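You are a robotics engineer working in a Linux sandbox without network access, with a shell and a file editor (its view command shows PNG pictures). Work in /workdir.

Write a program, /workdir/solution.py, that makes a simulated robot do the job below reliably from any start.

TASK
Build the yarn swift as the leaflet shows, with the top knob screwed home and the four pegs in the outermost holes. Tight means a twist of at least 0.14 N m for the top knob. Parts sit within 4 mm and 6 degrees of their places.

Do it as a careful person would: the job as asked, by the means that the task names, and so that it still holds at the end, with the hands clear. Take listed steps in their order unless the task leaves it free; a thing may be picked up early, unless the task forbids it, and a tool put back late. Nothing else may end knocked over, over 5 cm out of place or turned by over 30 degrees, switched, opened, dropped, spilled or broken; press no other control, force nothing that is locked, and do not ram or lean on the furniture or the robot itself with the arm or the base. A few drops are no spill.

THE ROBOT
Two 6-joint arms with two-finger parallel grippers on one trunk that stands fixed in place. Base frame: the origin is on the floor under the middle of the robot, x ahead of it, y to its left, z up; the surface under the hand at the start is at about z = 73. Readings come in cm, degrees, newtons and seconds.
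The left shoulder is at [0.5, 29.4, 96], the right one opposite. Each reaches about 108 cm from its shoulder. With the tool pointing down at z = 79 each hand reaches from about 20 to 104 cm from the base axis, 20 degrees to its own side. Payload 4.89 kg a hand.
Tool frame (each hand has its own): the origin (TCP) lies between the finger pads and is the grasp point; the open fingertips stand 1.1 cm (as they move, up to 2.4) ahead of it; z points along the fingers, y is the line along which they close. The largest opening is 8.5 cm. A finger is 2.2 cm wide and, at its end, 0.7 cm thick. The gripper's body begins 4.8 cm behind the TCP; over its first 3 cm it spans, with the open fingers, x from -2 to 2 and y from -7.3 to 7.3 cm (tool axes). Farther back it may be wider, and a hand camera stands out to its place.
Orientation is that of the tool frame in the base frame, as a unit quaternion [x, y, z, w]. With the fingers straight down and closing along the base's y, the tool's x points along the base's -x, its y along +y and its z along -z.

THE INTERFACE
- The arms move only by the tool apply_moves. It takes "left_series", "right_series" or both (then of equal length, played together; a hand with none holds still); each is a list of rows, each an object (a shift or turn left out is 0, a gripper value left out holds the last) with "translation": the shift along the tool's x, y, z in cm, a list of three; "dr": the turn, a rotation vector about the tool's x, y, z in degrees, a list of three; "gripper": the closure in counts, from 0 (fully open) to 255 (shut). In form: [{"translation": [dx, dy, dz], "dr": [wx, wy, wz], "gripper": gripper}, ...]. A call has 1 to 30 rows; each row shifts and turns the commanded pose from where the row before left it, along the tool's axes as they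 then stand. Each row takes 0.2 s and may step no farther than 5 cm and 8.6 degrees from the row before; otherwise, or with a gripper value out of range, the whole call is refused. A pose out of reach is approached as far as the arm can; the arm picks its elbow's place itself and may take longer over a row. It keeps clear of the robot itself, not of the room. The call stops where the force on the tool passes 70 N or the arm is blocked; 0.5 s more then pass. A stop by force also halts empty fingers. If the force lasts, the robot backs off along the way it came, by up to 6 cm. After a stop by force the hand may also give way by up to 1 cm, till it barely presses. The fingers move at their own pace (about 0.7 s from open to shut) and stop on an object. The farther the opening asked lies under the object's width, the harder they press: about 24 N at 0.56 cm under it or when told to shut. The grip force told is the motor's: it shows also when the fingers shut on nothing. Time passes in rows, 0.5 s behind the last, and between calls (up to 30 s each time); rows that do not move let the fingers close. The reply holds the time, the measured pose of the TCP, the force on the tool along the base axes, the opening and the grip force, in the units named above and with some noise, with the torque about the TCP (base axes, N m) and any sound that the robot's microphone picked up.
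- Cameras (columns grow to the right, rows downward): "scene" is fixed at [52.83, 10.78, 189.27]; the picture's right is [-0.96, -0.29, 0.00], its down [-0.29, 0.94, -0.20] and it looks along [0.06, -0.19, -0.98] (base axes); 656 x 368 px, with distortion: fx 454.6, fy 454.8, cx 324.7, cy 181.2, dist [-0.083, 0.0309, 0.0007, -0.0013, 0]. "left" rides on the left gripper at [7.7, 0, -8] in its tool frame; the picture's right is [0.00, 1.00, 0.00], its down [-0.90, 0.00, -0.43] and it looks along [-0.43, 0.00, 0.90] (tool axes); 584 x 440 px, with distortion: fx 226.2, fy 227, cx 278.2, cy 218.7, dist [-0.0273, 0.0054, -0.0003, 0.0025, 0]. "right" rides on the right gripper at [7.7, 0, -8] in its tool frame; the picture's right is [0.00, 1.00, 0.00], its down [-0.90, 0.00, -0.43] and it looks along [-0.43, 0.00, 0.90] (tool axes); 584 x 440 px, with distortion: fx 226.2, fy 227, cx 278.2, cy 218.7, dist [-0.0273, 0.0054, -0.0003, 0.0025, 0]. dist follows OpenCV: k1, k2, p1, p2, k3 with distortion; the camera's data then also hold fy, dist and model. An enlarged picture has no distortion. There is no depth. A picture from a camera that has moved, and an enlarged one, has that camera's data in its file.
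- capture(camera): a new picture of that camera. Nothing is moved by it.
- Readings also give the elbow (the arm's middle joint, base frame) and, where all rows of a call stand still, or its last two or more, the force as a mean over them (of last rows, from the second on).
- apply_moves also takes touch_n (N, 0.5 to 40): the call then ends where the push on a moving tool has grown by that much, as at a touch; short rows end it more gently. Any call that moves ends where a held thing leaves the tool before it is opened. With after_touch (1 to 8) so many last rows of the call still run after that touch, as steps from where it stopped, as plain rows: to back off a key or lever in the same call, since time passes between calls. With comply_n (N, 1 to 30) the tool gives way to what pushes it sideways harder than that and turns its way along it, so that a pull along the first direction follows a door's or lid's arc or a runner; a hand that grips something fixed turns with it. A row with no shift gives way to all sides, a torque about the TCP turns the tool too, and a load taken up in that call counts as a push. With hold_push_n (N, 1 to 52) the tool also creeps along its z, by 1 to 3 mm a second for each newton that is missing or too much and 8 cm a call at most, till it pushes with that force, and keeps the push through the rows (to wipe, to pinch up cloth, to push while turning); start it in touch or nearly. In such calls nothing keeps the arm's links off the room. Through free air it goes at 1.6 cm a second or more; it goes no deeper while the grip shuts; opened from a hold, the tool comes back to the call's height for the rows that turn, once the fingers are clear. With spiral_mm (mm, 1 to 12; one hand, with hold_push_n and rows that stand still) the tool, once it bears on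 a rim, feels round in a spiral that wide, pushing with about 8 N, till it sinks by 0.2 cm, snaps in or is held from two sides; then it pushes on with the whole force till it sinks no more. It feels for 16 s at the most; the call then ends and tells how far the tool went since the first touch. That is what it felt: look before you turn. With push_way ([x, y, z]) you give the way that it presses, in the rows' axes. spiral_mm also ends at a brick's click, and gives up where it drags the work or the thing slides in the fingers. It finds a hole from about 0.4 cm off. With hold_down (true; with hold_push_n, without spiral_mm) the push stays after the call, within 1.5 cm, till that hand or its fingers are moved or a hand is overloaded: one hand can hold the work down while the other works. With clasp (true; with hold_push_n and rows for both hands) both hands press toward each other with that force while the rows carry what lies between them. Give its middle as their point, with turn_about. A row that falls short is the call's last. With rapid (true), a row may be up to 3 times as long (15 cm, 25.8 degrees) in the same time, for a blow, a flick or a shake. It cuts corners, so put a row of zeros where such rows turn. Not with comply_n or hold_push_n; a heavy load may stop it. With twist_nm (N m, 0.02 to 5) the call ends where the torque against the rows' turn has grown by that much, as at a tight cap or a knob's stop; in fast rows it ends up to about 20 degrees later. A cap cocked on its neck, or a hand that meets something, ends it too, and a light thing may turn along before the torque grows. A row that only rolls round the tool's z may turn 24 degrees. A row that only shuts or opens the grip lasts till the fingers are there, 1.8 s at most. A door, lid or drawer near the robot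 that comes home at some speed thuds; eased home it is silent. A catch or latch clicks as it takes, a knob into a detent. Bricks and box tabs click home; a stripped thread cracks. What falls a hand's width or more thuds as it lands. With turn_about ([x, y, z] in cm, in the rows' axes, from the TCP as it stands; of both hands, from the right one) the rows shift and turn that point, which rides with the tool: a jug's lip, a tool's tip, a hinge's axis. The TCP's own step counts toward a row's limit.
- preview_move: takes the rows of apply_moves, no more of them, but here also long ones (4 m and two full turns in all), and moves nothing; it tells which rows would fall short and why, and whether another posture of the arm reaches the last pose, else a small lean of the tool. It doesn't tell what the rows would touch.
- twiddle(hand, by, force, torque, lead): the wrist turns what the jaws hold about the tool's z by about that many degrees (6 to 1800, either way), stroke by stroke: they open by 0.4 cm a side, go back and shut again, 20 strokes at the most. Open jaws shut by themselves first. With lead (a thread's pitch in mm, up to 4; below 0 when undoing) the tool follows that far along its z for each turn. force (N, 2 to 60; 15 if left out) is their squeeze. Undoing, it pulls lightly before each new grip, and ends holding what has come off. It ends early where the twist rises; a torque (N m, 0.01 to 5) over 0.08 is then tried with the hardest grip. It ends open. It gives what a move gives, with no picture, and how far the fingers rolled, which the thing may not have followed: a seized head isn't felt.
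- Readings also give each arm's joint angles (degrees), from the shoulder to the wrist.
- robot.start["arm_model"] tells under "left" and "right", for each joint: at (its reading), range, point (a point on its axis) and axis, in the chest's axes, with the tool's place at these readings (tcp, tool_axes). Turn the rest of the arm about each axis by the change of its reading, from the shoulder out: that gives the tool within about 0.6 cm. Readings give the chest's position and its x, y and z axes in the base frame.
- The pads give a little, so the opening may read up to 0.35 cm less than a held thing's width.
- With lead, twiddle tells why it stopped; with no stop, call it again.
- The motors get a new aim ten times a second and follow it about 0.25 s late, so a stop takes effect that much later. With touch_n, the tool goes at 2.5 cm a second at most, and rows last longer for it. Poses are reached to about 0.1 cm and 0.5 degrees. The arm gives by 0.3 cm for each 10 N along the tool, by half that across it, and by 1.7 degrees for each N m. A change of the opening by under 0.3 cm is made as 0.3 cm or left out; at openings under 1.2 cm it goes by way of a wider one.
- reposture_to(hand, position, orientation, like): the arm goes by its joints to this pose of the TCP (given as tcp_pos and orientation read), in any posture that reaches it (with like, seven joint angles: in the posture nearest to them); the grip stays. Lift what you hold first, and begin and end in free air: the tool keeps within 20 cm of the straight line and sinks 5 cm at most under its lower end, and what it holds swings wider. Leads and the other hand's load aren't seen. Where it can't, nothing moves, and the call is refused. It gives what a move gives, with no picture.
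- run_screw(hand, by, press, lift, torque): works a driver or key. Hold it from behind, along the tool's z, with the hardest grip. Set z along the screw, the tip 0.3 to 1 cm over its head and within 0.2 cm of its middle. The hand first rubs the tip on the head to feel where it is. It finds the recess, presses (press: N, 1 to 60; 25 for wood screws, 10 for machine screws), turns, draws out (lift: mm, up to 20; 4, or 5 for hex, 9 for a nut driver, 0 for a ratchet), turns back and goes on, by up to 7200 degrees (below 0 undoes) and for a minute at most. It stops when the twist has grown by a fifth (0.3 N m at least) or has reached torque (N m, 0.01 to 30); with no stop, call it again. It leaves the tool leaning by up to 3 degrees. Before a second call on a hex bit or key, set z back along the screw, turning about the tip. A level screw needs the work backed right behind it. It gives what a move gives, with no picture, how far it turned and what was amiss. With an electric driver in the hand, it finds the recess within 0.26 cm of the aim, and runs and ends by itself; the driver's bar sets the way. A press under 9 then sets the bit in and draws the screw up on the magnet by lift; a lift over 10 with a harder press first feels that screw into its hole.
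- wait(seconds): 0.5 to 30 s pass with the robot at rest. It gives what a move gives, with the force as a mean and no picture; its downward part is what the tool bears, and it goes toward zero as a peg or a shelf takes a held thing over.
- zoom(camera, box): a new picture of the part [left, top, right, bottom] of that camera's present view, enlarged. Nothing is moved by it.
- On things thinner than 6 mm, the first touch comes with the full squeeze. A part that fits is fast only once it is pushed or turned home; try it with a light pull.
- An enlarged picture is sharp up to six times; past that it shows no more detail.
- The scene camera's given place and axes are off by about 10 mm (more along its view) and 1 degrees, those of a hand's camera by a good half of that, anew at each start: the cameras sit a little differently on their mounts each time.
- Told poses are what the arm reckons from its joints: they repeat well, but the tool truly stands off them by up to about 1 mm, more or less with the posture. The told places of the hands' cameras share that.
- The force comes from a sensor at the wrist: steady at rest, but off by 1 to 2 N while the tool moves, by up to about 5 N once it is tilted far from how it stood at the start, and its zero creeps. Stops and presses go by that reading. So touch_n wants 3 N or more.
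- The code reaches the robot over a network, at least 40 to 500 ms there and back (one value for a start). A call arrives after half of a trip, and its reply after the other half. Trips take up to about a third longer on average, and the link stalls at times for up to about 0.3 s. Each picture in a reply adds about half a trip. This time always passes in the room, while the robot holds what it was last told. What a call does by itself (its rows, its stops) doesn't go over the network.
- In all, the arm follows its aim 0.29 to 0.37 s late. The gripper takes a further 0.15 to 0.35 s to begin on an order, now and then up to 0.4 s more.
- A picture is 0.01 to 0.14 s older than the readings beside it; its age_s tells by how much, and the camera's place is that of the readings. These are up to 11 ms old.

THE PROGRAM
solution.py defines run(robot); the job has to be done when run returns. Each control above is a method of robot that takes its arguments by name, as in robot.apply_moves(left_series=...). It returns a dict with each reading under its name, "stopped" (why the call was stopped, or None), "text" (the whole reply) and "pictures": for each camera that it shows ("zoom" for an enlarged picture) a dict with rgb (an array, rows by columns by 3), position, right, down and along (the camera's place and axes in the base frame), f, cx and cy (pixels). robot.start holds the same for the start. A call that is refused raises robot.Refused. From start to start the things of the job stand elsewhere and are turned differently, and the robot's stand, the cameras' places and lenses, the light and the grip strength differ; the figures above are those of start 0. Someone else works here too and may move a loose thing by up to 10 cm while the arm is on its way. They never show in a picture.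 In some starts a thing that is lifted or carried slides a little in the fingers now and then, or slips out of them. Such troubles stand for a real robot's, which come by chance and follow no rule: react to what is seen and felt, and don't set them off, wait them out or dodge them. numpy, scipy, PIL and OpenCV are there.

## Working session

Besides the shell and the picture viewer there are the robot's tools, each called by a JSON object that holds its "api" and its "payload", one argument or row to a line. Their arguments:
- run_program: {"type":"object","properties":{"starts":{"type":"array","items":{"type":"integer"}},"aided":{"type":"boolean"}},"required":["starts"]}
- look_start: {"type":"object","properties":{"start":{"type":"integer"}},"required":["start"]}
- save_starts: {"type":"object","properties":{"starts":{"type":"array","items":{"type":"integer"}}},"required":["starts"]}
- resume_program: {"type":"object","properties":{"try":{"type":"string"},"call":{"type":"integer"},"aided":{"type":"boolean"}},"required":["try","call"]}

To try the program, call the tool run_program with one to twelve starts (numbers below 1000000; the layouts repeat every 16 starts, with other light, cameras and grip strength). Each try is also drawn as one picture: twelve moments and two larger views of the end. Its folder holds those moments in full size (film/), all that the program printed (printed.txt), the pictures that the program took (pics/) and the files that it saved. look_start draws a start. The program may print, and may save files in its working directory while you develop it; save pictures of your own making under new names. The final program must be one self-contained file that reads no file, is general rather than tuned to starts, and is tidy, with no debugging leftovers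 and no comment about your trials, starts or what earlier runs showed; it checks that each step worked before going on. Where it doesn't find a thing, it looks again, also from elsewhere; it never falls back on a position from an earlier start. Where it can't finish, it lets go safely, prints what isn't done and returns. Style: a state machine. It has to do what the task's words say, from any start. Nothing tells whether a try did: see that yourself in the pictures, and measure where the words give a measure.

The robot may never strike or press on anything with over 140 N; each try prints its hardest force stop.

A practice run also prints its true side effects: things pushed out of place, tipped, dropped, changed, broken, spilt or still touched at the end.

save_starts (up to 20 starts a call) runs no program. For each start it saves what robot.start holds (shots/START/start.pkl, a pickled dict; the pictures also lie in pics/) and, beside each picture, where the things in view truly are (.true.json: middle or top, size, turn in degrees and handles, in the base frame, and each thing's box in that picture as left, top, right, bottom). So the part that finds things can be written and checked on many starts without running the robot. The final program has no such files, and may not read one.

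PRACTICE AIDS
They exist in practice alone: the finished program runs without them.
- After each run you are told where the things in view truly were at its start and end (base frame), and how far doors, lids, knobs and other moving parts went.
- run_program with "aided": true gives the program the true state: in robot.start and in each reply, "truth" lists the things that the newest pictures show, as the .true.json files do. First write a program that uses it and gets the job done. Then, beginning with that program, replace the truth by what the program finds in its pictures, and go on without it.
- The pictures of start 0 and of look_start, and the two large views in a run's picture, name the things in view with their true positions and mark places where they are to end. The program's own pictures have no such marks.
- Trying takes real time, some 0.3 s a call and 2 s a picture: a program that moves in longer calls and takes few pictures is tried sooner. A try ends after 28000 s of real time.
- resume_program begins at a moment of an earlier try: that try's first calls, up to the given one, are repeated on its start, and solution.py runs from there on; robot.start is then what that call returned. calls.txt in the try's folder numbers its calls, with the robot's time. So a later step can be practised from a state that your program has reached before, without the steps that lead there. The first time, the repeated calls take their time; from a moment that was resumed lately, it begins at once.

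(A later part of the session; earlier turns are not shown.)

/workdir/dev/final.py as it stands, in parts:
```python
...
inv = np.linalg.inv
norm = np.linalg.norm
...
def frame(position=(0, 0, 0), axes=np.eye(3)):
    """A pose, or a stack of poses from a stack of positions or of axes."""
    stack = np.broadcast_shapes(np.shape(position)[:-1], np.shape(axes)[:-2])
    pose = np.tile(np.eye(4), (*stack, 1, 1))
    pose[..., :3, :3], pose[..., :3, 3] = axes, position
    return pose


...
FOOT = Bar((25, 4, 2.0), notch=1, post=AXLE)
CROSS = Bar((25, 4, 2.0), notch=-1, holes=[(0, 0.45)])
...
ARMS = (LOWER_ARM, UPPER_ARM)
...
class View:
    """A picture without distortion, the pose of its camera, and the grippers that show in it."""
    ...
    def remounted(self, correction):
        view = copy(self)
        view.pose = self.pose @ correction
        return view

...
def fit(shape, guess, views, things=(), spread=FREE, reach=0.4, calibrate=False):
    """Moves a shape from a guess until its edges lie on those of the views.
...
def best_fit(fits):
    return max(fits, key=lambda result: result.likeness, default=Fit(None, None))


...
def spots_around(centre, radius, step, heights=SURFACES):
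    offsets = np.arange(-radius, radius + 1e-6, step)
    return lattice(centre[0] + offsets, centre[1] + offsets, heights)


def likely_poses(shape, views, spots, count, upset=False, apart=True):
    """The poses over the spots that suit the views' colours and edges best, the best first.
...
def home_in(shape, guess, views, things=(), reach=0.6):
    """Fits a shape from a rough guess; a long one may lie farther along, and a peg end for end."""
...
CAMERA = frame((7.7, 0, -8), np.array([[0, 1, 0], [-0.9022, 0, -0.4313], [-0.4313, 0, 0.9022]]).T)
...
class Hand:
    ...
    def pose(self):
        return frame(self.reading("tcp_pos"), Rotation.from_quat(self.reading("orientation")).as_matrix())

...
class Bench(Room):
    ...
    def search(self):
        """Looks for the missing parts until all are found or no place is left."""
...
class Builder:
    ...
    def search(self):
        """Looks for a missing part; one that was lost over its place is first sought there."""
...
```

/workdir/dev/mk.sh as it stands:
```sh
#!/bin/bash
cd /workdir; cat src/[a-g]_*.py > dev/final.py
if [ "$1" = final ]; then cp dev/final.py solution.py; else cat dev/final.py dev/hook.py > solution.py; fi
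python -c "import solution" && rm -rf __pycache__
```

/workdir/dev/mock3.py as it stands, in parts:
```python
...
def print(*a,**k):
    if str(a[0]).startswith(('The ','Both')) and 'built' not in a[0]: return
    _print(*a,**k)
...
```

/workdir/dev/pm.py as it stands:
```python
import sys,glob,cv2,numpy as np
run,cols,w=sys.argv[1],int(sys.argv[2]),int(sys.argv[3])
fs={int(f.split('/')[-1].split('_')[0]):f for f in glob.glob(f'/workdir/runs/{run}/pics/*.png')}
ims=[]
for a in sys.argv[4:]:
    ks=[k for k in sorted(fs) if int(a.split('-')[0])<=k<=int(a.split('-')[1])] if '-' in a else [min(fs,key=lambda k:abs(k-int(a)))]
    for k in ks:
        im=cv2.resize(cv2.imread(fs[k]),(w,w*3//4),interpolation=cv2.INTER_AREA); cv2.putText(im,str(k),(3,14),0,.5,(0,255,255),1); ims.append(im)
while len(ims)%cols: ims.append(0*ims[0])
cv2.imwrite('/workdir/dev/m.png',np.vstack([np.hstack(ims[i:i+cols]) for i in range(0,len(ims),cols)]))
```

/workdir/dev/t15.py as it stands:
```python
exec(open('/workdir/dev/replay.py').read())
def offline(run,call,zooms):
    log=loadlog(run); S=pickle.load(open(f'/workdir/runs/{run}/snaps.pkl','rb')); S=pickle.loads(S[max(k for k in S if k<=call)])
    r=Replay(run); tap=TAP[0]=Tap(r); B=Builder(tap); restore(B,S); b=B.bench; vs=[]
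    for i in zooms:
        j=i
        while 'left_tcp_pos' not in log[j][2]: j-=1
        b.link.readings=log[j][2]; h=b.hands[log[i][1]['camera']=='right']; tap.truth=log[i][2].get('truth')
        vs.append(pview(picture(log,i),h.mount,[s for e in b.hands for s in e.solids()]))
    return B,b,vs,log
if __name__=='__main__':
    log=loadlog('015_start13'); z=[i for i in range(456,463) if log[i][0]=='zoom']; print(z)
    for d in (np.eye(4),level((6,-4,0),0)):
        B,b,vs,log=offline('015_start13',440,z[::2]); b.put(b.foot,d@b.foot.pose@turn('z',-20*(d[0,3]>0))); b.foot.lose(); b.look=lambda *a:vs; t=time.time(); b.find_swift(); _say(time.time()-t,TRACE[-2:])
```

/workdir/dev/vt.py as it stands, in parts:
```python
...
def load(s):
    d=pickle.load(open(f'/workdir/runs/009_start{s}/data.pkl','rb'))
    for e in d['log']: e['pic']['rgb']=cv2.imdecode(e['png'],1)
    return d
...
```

View /workdir/runs/046_start191/film.png

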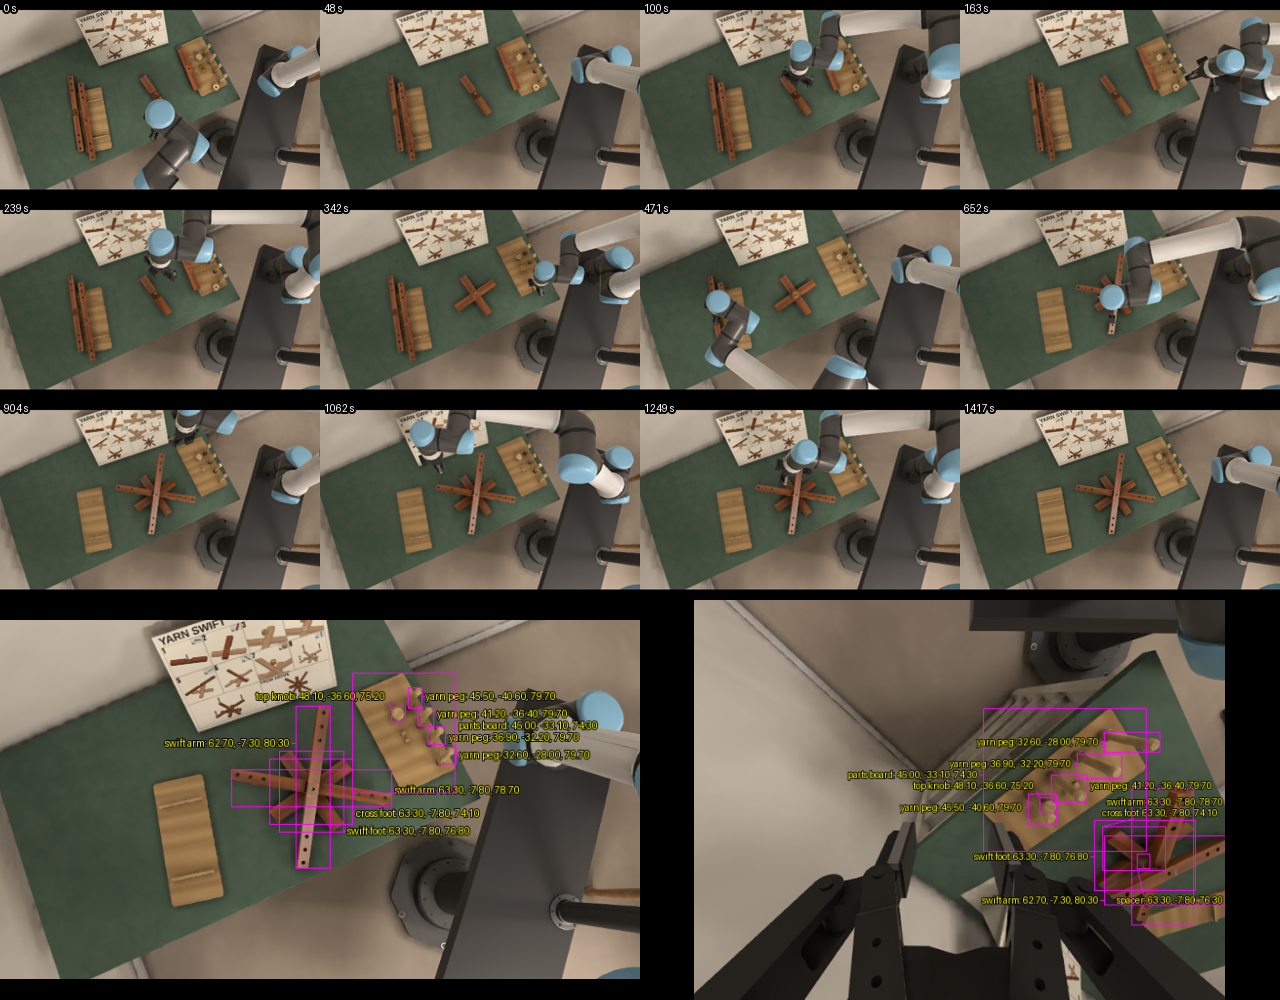

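```bash
cd /workdir; awk '$2>530 && $2<680 {printf "%s:%s:%s ", $1,$2,substr($4,1,1)}' runs/046_start191/calls.txt; ls runs/046_start191/pics | head -8; cat runs/046_start191/pics/$(ls runs/046_start191/pics | grep zoom.json | head -1)
```

```text
279:530.1:z 280:534.4:a 281:534.5:z 282:538.1:a 283:538.2:z 284:539.7:a 285:544.1:a 286:548.4:a 287:549.7:a 288:551.0:a 289:552.2:a 290:552.3:z 291:553.9:a 292:555.1:a 293:556.4:a 294:557.7:a 295:560.0:a 296:561.2:a 297:562.5:a 298:563.8:a 299:565.0:a 300:566.7:a 301:569.0:a 302:569.1:z 303:569.2:z 304:574.0:a 305:574.1:z 306:574.3:z 307:574.8:z 308:574.9:z 309:577.1:a 310:577.2:z 311:577.3:z 312:579.1:a 313:579.2:z 314:579.4:z 315:581.2:a 316:581.3:z 317:581.4:z 318:583.1:a 319:585.4:a 320:587.8:a 321:589.3:a 322:590.9:a 323:592.8:a 324:595.8:a 325:595.9:z 326:596.0:z 327:599.1:a 328:599.2:z 329:599.4:z 330:607.0:a 331:611.4:a 332:611.4:z 333:611.6:z 334:614.7:a 335:614.8:z 336:615.0:z 337:620.0:a 338:620.0:z 339:623.6:a 340:623.7:z 341:628.6:a 342:628.7:z 343:651.9:a 344:652.0:z 345:656.0:a 346:656.1:z 347:661.5:a 348:661.6:z 349:665.1:a 350:665.2:z 351:673.4:a 352:673.5:z 353:673.6:z 354:673.8:z 355:678.8:a 356:678.9:z 000_left.json
000_left.png
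000_right.json
000_right.png
000_scene.json
000_scene.png
001_zoom.json
001_zoom.png
{"position": [53.84, 14.31, 189.96], "right": [-0.9394, -0.3427, 0.0], "down": [-0.3352, 0.919, -0.2077], "along": [0.0712, -0.1951, -0.9782], "f": 427.0, "cx": 323.2, "cy": 183.9, "age_s": 0.07}
```

```bash
cd /workdir; python dev/pm.py 046_start191 4 400 290 302 303 305 306 310 311 314 316 317 325 326 328 329 332 333
```

```text
(no output)
```

View /workdir/dev/m.png

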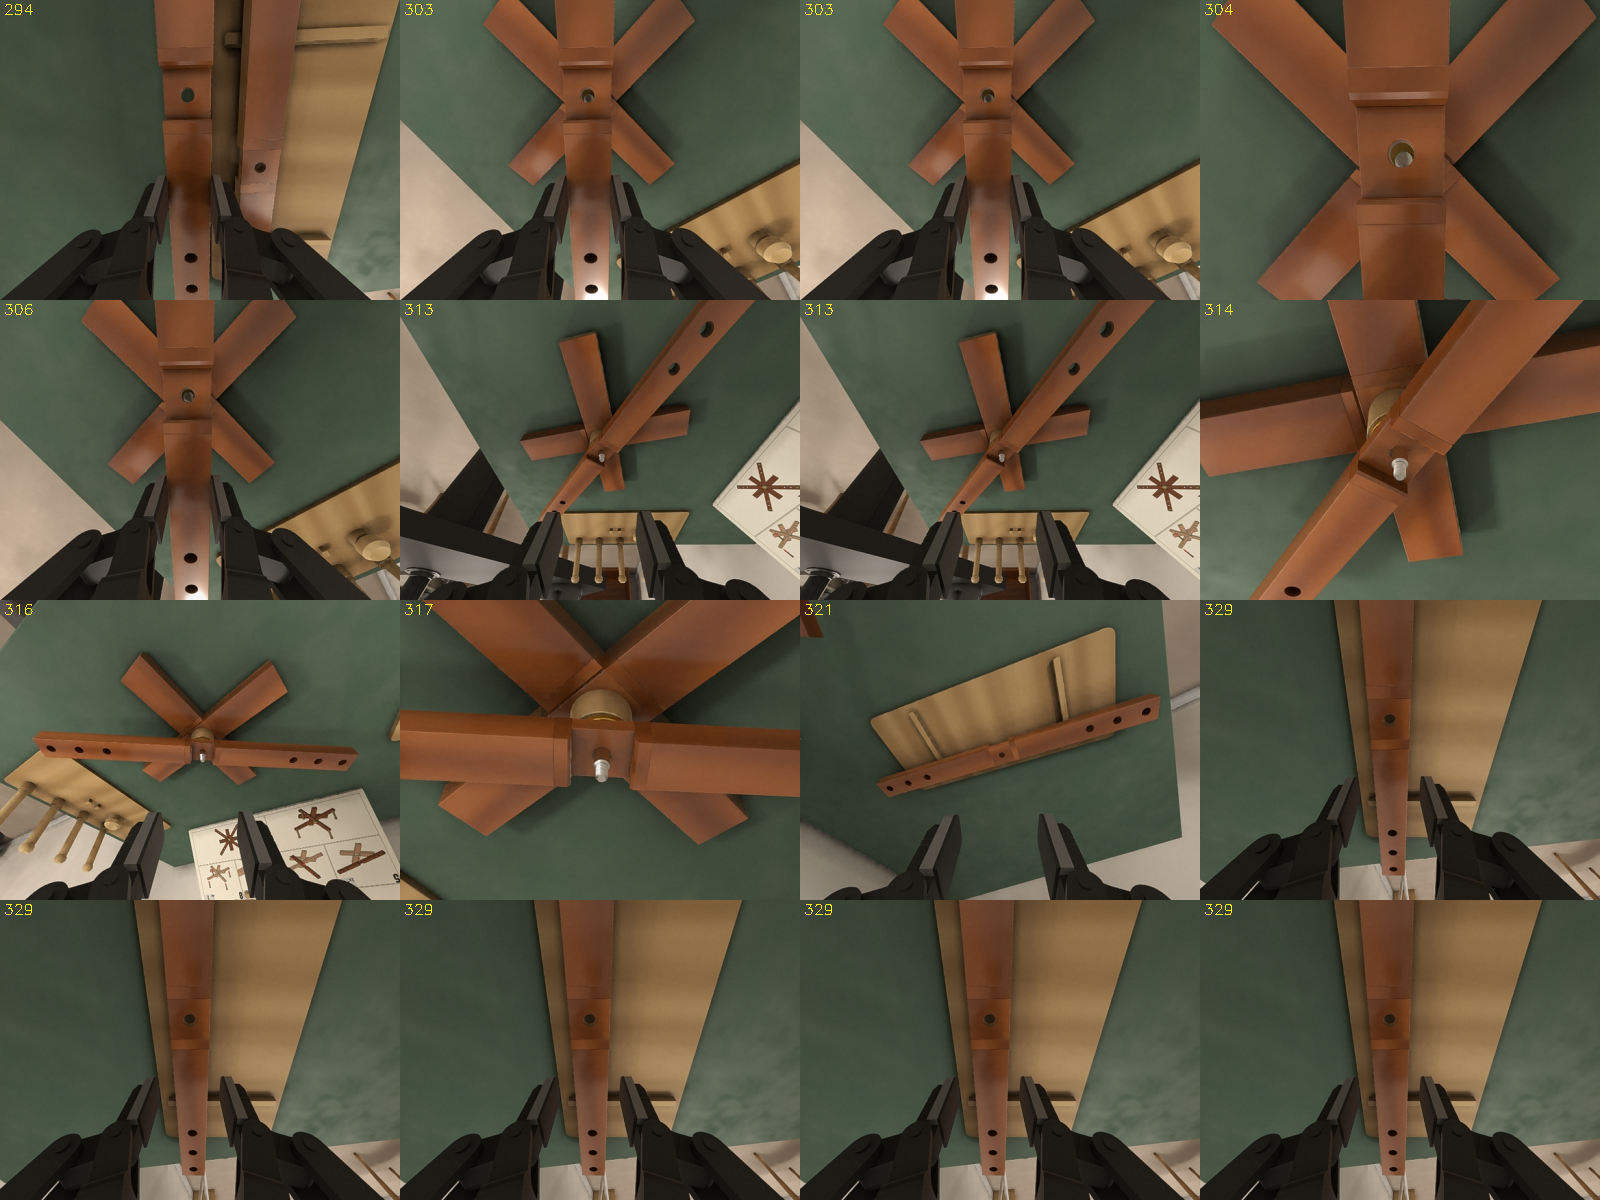

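```bash
cd /workdir; python dev/pm.py 046_start191 4 400 338-369
```

```text
(no output)
```

View /workdir/dev/m.png

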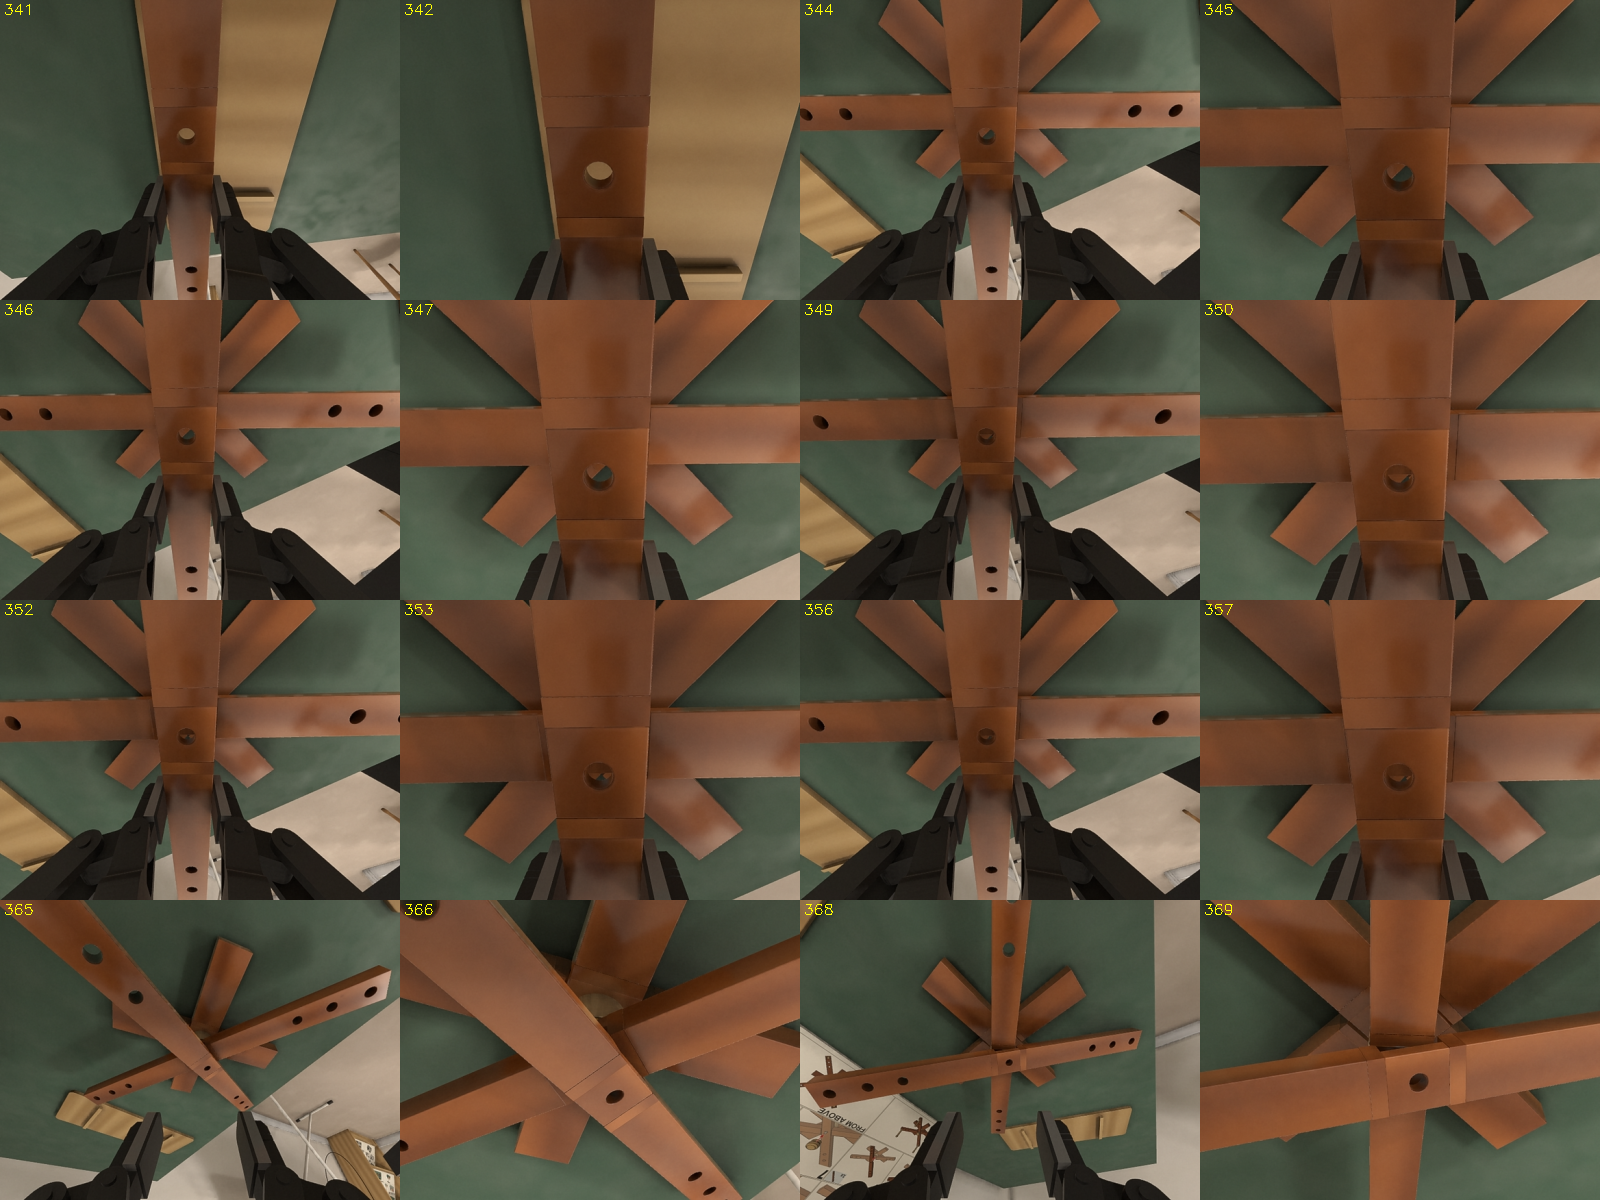

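```bash
cd /workdir; python dev/pm.py 046_start184 4 400 125-166
```

```text
(no output)
```

View /workdir/dev/m.png

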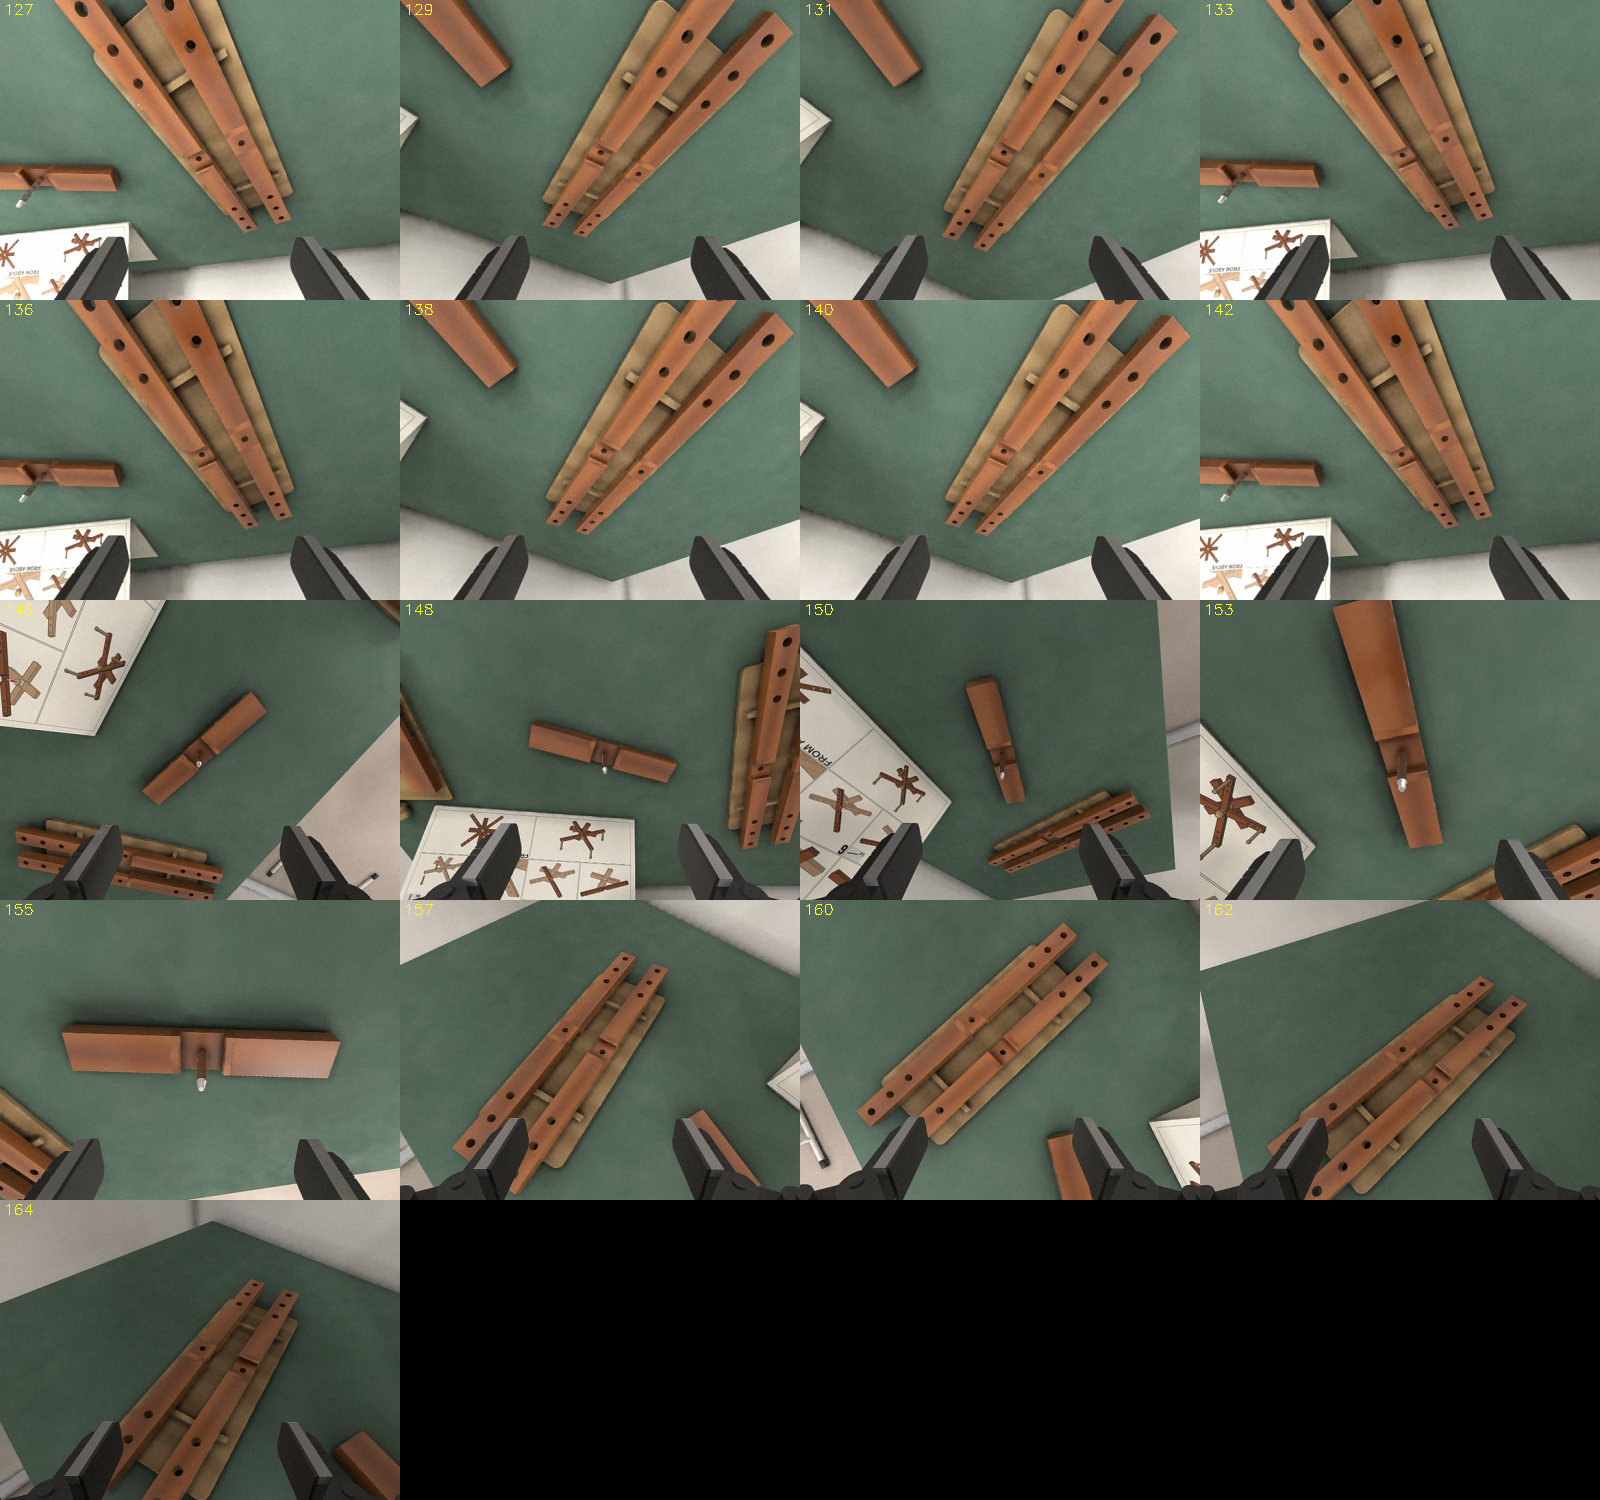

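```bash
cd /workdir; dev/mk.sh; printf 'UNTIL=5\nPAT=4\n' >> solution.py
```

```text
(no output)
```

{"api": "run_program", "payload": {
  "starts": [184,191],
  "aided": true
}}

```text
start 184: the program ran to its end; ended at 745 s after 354 calls; force stops 0; side effects: none; picture: runs/047_start184/film.png
truly, at the start (base frame, cm): swift foot middle [75.3, -1.8, 76.8], turned -152.0 degrees; cross foot middle [48.3, -21.7, 74.9], turned -45.0 degrees; spacer middle [33.6, -28.7, 74.6], turned 139.0 degrees; brass washer middle [43.1, -24.0, 74.9], turned -135.0 degrees; swift arm middle [96.1, 15.8, 75.5], turned -30.0 degrees; swift arm middle [99.4, 21.5, 75.5], turned -30.0 degrees; yarn peg middle [31.8, -20.5, 79.7], turned -135.0 degrees; yarn peg middle [36.1, -24.7, 79.7], turned -135.0 degrees; yarn peg middle [40.3, -29.0, 79.7], turned -135.0 degrees; yarn peg middle [44.5, -33.2, 79.7], turned -135.0 degrees; top knob middle [54.9, -41.1, 74.8], turned 29.0 degrees; parts board middle [44.2, -25.8, 74.3], turned -135.0 degrees; leaflet middle [81.7, -29.8, 86.3], turned -140.0 degrees
truly, at the end (base frame, cm): swift foot middle [71.4, 4.2, 76.8], turned -146.0 degrees; cross foot middle [71.4, 4.2, 74.1], turned -56.0 degrees; spacer middle [71.4, 4.2, 76.3], turned 144.0 degrees; brass washer middle [71.4, 4.2, 77.6], turned -138.0 degrees; swift arm middle [71.4, 4.2, 78.7], turned -101.0 degrees; swift arm middle [71.4, 4.1, 78.7], turned -11.0 degrees; yarn peg middle [31.8, -20.5, 79.7], turned -135.0 degrees; yarn peg middle [36.1, -24.8, 79.7], turned -135.0 degrees; yarn peg middle [40.3, -29.0, 79.7], turned -135.0 degrees; yarn peg middle [44.5, -33.2, 79.7], turned -135.0 degrees; top knob middle [54.9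, -41.1, 74.8], turned 29.0 degrees; parts board middle [97.8, 18.7, 73.8], turned -120.0 degrees; leaflet middle [81.7, -29.8, 86.3], turned -140.0 degrees
t 744 calls 355 cpu 91

start 191: the program ran to its end; ended at 592 s after 325 calls; force stops 0; side effects: none; picture: runs/047_start191/film.png
truly, at the start (base frame, cm): swift foot middle [63.3, -7.8, 76.8], turned 146.0 degrees; cross foot middle [51.2, -28.1, 74.9], turned -49.0 degrees; spacer middle [33.8, -23.3, 74.9], turned 54.0 degrees; brass washer middle [44.0, -31.4, 74.9], turned -134.0 degrees; swift arm middle [100.7, 16.1, 73.9], turned -57.0 degrees; swift arm middle [92.8, 17.9, 75.5], turned -57.0 degrees; yarn peg middle [32.6, -28.0, 79.7], turned -134.0 degrees; yarn peg middle [36.9, -32.2, 79.7], turned -134.0 degrees; yarn peg middle [41.2, -36.4, 79.7], turned -134.0 degrees; yarn peg middle [45.5, -40.6, 79.7], turned -134.0 degrees; top knob middle [48.1, -36.6, 75.2], turned 117.0 degrees; parts board middle [45.0, -33.1, 74.3], turned -134.0 degrees
truly, at the end (base frame, cm): swift foot middle [63.4, -7.8, 76.8], turned 146.0 degrees; cross foot middle [63.3, -7.8, 74.1], turned 56.0 degrees; spacer middle [63.4, -7.9, 76.3], turned 50.0 degrees; brass washer middle [63.4, -7.8, 77.6], turned -41.0 degrees; swift arm middle [63.4, -7.8, 78.7], turned 11.0 degrees; swift arm middle [63.4, -7.8, 78.7], turned -80.0 degrees; yarn peg middle [32.6, -28.0, 79.7], turned -134.0 degrees; yarn peg middle [36.9, -32.2, 79.7], turned -134.0 degrees; yarn peg middle [41.2, -36.4, 79.7], turned -134.0 degrees; yarn peg middle [45.5, -40.6, 79.7], turned -134.0 degrees; top knob middle [48.1, -36.6, 75.2], turned 117.0 degrees; parts board middle [45.0, -33.1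, 74.3], turned -134.0 degrees; leaflet middle [89.5, -33.6, 86.3], turned -140.0 degrees
t 592 calls 326 cpu 83
```

```bash
cd /workdir; grep calib runs/047*/trace.txt; awk '/The lower arm is on/{p=1} p' runs/047_start191/trace.txt | cut -c1-140 | sed -n 6,22p; python dev/pm.py 046_start184 5 320 9-50; cat runs/046_start184/pics/$(ls runs/046_start184/pics | grep zoom.json | sed -n 8p)
```

```text
runs/047_start184/trace.txt:  34    85   calib left [-0.38 -0.11 1.08] [0.28 -0.34 -0.07]
runs/047_start184/trace.txt:  47   123   calib right [0.13 0.15 -0.39] [0.30 0.35 -0.61]
runs/047_start191/trace.txt:  22    41   calib left [0.31 0.02 1.61] [0.36 -0.31 0.88]
runs/047_start191/trace.txt:  36    76   calib right [-0.20 0.40 -0.15] [0.01 -0.64 -0.23]
 293   554    apply l z77.12 F[-0.4, 0.0, 0.5] w4.44 
 298   561   took upper  left ang [-57.39 0.07 0.82] w2.99
 301   564   hold upper  q0.76 at [92.77 17.98 79.47] y123 l0.8 E[-0.03 0.08 -0.03] tl180 dy-0.4 in [4.38 -0.06 2.59]
 301   564 PICK upper arm -> PLACE
 304   569   hold upper  q0.72 at [63.53 -7.80 84.51] y101 l0.2 E[0.03 0.00 0.01] tl179 dy-0.3 in [4.41 -0.03 2.58]
 304   569   refit lower  q0.73 at [63.46 -7.79 78.68] y-170 l0.1 E[0.06 0.01 -0.02] tl0 dy-0.6
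 306   569   hold upper  q0.72 at [63.53 -7.81 84.51] y101 l0.2 E[0.03 -0.01 0.01] tl179 dy-0.3 in [4.42 -0.03 2.58]
 306   569   refit lower  q0.73 at [63.45 -7.79 78.68] y-170 l0.2 E[0.05 0.01 -0.02] tl0 dy-0.6
 309   572   hold upper  q0.75 at [63.40 -7.82 82.20] y100 l0.2 E[0.00 0.08 0.00] tl179 dy-0.7 in [4.39 -0.05 2.56]
 309   572   refit lower  q0.67 at [63.06 -7.80 78.62] y-170 l4.7 E[-0.34 0.00 -0.08] tl0 dy-1.1
 312   574   hold upper  q0.75 at [63.05 -7.92 82.15] y100 l0.1 E[0.05 0.08 0.05] tl179 dy-0.2 in [4.38 -0.04 2.55]
 312   574   refit lower  q0.60 at [63.22 -7.82 78.67] y-170 l1.3 E[-0.18 -0.02 -0.03] tl0 dy-0.9
 315   576   hold upper  q0.76 at [63.16 -7.88 82.16] y100 l0.4 E[-0.04 0.02 -0.04] tl179 dy-0.7 in [4.41 -0.01 2.55]
 315   576   refit lower  q0.74 at [63.42 -7.80 78.67] y-170 l0.3 E[0.02 0.00 -0.03] tl0 dy-0.5
 317   581    apply l z80.33 F[-0.7, -0.2, 1.3] w2.99 stopped in row 13 (left hand): the force
 319   585 PLACE upper arm -> CHECK
 325   592   refit lower  q0.78 at [63.49 -7.81 78.73] y-170 l0.3 E[0.09 -0.01 0.03] tl0 dy-0.6
{"position": [84.48, 23.35, 103.3], "right": [0.4988, 0.8667, 0.0009], "down": [0.7072, -0.4075, 0.5778], "along": [0.5011, -0.2875, -0.8162], "f": 412.0, "cx": 294.5, "cy": 281.6, "age_s": 0.087}
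```

View /workdir/dev/m.png

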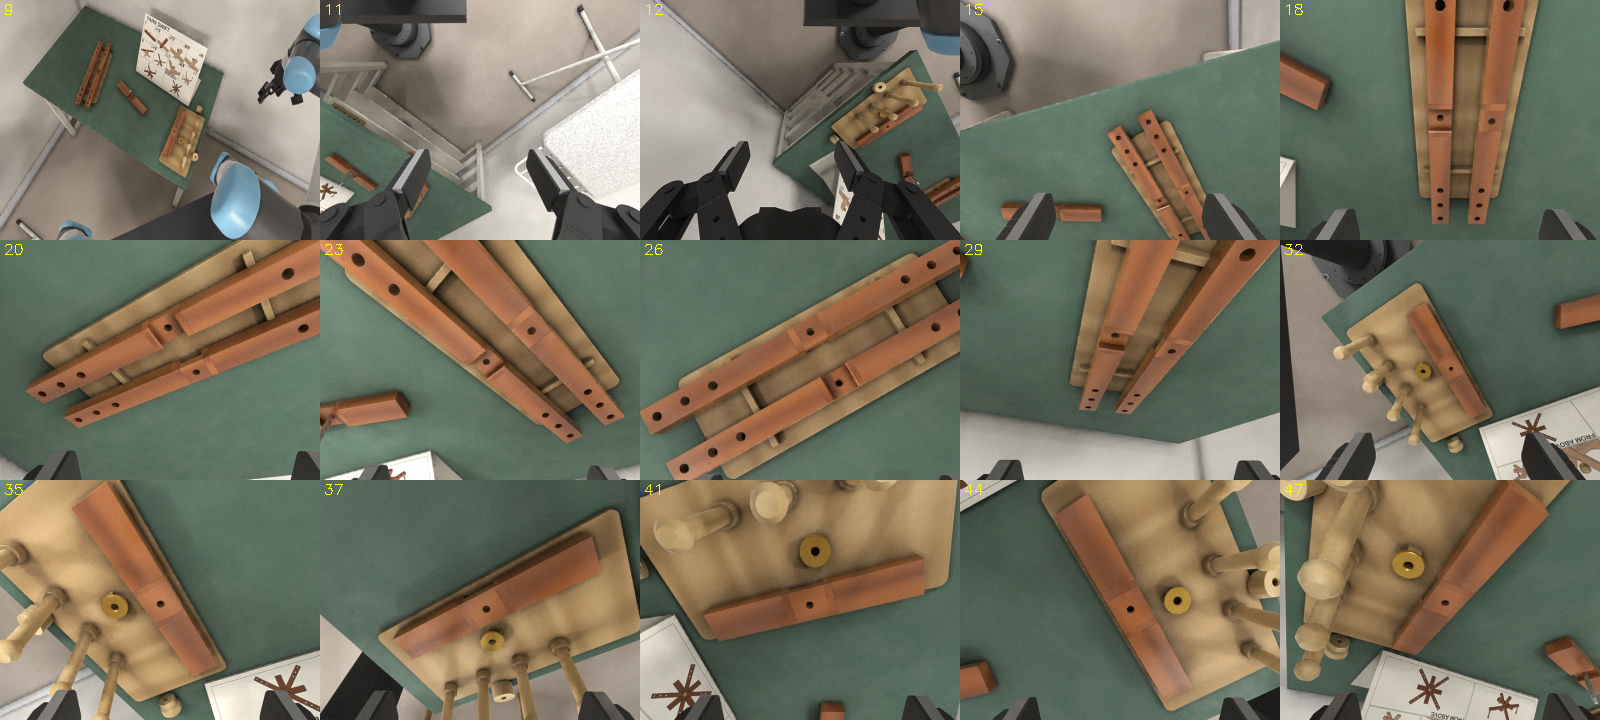

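```bash
cd /workdir; cat > dev/clean.py <<'E'
exec(open('/workdir/dev/t15.py').read().split("if __name__")[0])
import json
def cpic(run,n):
    f=glob.glob(f'/workdir/runs/{run}/pics/{n:03d}_zoom.json')[0]; p=json.load(open(f)); p['rgb']=cv2.imread(f[:-4]+'png')[...,::-1].copy(); return p
def tool_of(p): return View(p).pose@inv(CAMERA)
E
cat > dev/t41.py <<'E'
exec(open('/workdir/dev/clean.py').read())
run='046_start184'
for ns in ([15,18,20,23,26,29],[32,35,37,41,44,47]):
    mount=frame(); views=[View(cpic(run,ns[0]))]; v=views[0]
    ray=v.pose[:3,:3]@np.array([*((v.size/2-v.centre)/v.focal),1]); spot=v.pose[:3,3]+ray*(74.5-v.pose[2,3])/ray[2]
    spots=spots_around(spot,16,.8)
    for sh in (FOOT,CROSS,*ARMS):
        r=best_fit(home_in(sh,g,views) for g in likely_poses(sh,views,spots,3)); print(NAMES[sh],'%.2f %.2f'%(r.quality,r.likeness),r.pose is not None and _v(r.pose[:3,3]))
    result=best_fit(home_in(sh,g,views) for sh in (FOOT,CROSS) for g in likely_poses(sh,views,spots,3))
    for n in ns[1:]:
        views.append(View(cpic(run,n),mount))
        for reach in (1.2,.4):
            result=best_fit(fit(sh,result.pose,views,reach=reach,calibrate=True) for sh in (FOOT,CROSS)); mount=mount@result.mount; views=[v.remounted(result.mount) for v in views]
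        print(n,NAMES[result.shape],'%.2f %.2f'%(result.quality,result.likeness),_v(result.pose[:3,3]),_v(mount[:3,3]))
E
python dev/t41.py; grep -h "calib " runs/*/trace.txt | sed 's/.*calib [a-z]* \[//; s/\].*//' | awk '{n=sqrt($1*$1+$2*$2+$3*$3); print n}' | sort -n | tail -5; grep -h "calib " runs/*/trace.txt | wc -l
```

```text
swift foot 0.43 0.39 [93.93 17.64 78.15]
cross foot 0.60 0.58 [95.18 17.00 78.37]
swift arm 0.61 0.60 [96.35 16.45 75.82]
swift arm 0.56 0.59 [96.21 16.31 74.77]
18 cross foot 0.50 0.48 [97.17 18.03 76.50] [2.21 1.14 -1.04]
20 cross foot 0.42 0.40 [97.17 18.47 76.71] [2.39 1.65 -1.43]
23 cross foot 0.37 0.35 [97.24 18.48 76.59] [2.45 1.52 -1.20]
26 cross foot 0.34 0.32 [97.25 18.47 75.92] [2.52 0.79 -0.74]
29 cross foot 0.30 0.29 [97.33 18.48 75.89] [1.59 0.47 -0.54]
swift foot 0.61 0.52 [48.73 -21.39 74.96]
cross foot 0.78 0.73 [48.74 -21.40 75.05]
swift arm 0.39 0.38 [39.80 -10.25 76.12]
swift arm 0.47 0.47 [45.83 -16.64 73.91]
35 cross foot 0.71 0.67 [48.65 -21.47 74.40] [0.05 0.23 0.50]
37 cross foot 0.63 0.58 [48.83 -21.79 74.39] [0.22 0.45 0.69]
41 cross foot 0.61 0.57 [48.84 -21.76 74.70] [0.13 0.82 0.48]
44 cross foot 0.57 0.53 [48.86 -21.78 75.80] [0.06 1.61 -0.40]
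47 cross foot 0.56 0.52 [48.84 -21.77 75.36] [0.04 1.33 -0.04]
1.52555
1.6397
1.75057
2.02943
2.06036
142
```

```bash
cd /workdir; cat > dev/t42.py <<'E'
import glob,re,numpy as np
# relative error held part vs base at each alignment, from traces
for f in sorted(glob.glob('/workdir/runs/0[2-9]*/trace.txt')):
    L=open(f).read().split('\n')
    for a,b in zip(L,L[1:]):
        if ' hold ' in a and ' refit ' in b and 'E[' in a and 'E[' in b and a[:4]==b[:4]:
            e=[np.array(re.search(r'E\[([^\]]*)\]',x).group(1).split(),float) for x in (a,b)]
            d=np.linalg.norm((e[0]-e[1])[:2]); print(a.split()[3],'%.2f'%d,f.split('/')[3],a[:4],a.split('q')[1][:4],b.split('q')[1][:4],e[0],e[1])
E
python dev/t42.py > /tmp/e.txt; for p in cross spacer washer lower upper knob peg; do echo $p $(grep -c ^$p /tmp/e.txt); grep ^$p /tmp/e.txt | sort -k2 -n | tail -3; done
```

```text
cross 107
cross 0.17 045_start5  159 0.82 0.91 [-0.02 -0.08  0.05] [-0.11  0.06  0.06]
cross 0.18 043_start8  160 0.65 0.61 [ 0.1  -0.19 -0.12] [-0.04 -0.08  0.1 ]
cross 0.18 043_start8  163 0.65 0.61 [ 0.1  -0.2  -0.13] [-0.04 -0.08  0.11]
spacer 113
spacer 0.59 036_start168  290 0.65 0.74 [ 0.55  0.37 -0.06] [0.07 0.03 0.29]
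spacer 0.74 036_start168  287 0.65 0.74 [0.5  0.37 0.03] [-0.07 -0.1   0.27]
spacer 0.78 036_start168  285 0.67 0.74 [0.52 0.4  0.02] [-0.08 -0.1   0.27]
washer 118
washer 0.25 044_start168  252 0.69 0.69 [-0.08 -0.24 -0.01] [ 0.1  -0.06  0.21]
washer 0.29 036_start168  347 0.74 0.69 [-0.08 -0.19 -0.  ] [ 0.16 -0.03  0.1 ]
washer 0.31 036_start168  349 0.73 0.69 [-0.1  -0.2  -0.02] [ 0.16 -0.03  0.11]
lower 57
lower 0.12 047_start184  300 0.79 0.82 [-0.1  -0.07 -0.05] [-0.06  0.04 -0.13]
lower 0.13 043_start8  314 0.68 0.80 [-0.09 -0.21  0.09] [-0.08 -0.08  0.1 ]
lower 0.16 043_start8  311 0.68 0.80 [ 0.01 -0.21  0.09] [-0.08 -0.08  0.11]
upper 79
upper 0.29 033_start147  357 0.72 0.67 [ 0.05 -0.04  0.01] [-0.24 -0.01  0.02]
upper 0.35 047_start191  309 0.75 0.67 [0.   0.08 0.  ] [-0.34  0.   -0.08]
upper 0.39 033_start149  471 0.77 0.62 [ 0.1  -0.01 -0.05] [-0.26  0.15 -0.09]
knob 73
knob 0.13 043_start14  368 0.61 0.63 [-0.03 -0.   -0.01] [ 0.09 -0.05 -0.19]
knob 0.13 043_start14  375 0.62 0.61 [0.05 0.01 0.03] [ 0.12 -0.1  -0.14]
knob 0.22 043_start14  379 0.61 0.60 [0.01 0.08 0.04] [ 0.13 -0.1  -0.16]
peg 244
peg 0.31 033_start157  909 0.74 0.67 [-0.    0.21  0.04] [-0.02 -0.1  -0.  ]
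peg 0.32 033_start157  907 0.75 0.67 [-0.    0.21  0.04] [-0.02 -0.11 -0.  ]
peg 0.36 033_start144  586 0.73 0.63 [ 0.1  -0.06 -0.16] [-0.25 -0.14  0.21]
```

```bash
cd /workdir && ls && wc -l src/*.py && cat dev/mk.sh && ls runs 2>/dev/null | tail -30
```

```text
dev
pics
runs
shots
solution.py
src
start0
   111 src/a_head.py
   310 src/b_shapes.py
   337 src/c_vision.py
   226 src/d_hand.py
   528 src/e_plan.py
   357 src/f_look.py
   453 src/g_build.py
  2322 total
#!/bin/bash
cd /workdir; cat src/[a-g]_*.py > dev/final.py
if [ "$1" = final ]; then cp dev/final.py solution.py; else cat dev/final.py dev/hook.py > solution.py; fi
python -c "import solution" && rm -rf __pycache__
042_start161
043_start14
043_start5
043_start8
044_start10
044_start151
044_start157
044_start168
044_start2
044_start5
045_start1
045_start12
045_start151
045_start157
045_start2
045_start5
046_start176
046_start177
046_start178
046_start179
046_start180
046_start181
046_start183
046_start184
046_start187
046_start188
046_start190
046_start191
047_start184
047_start191
```

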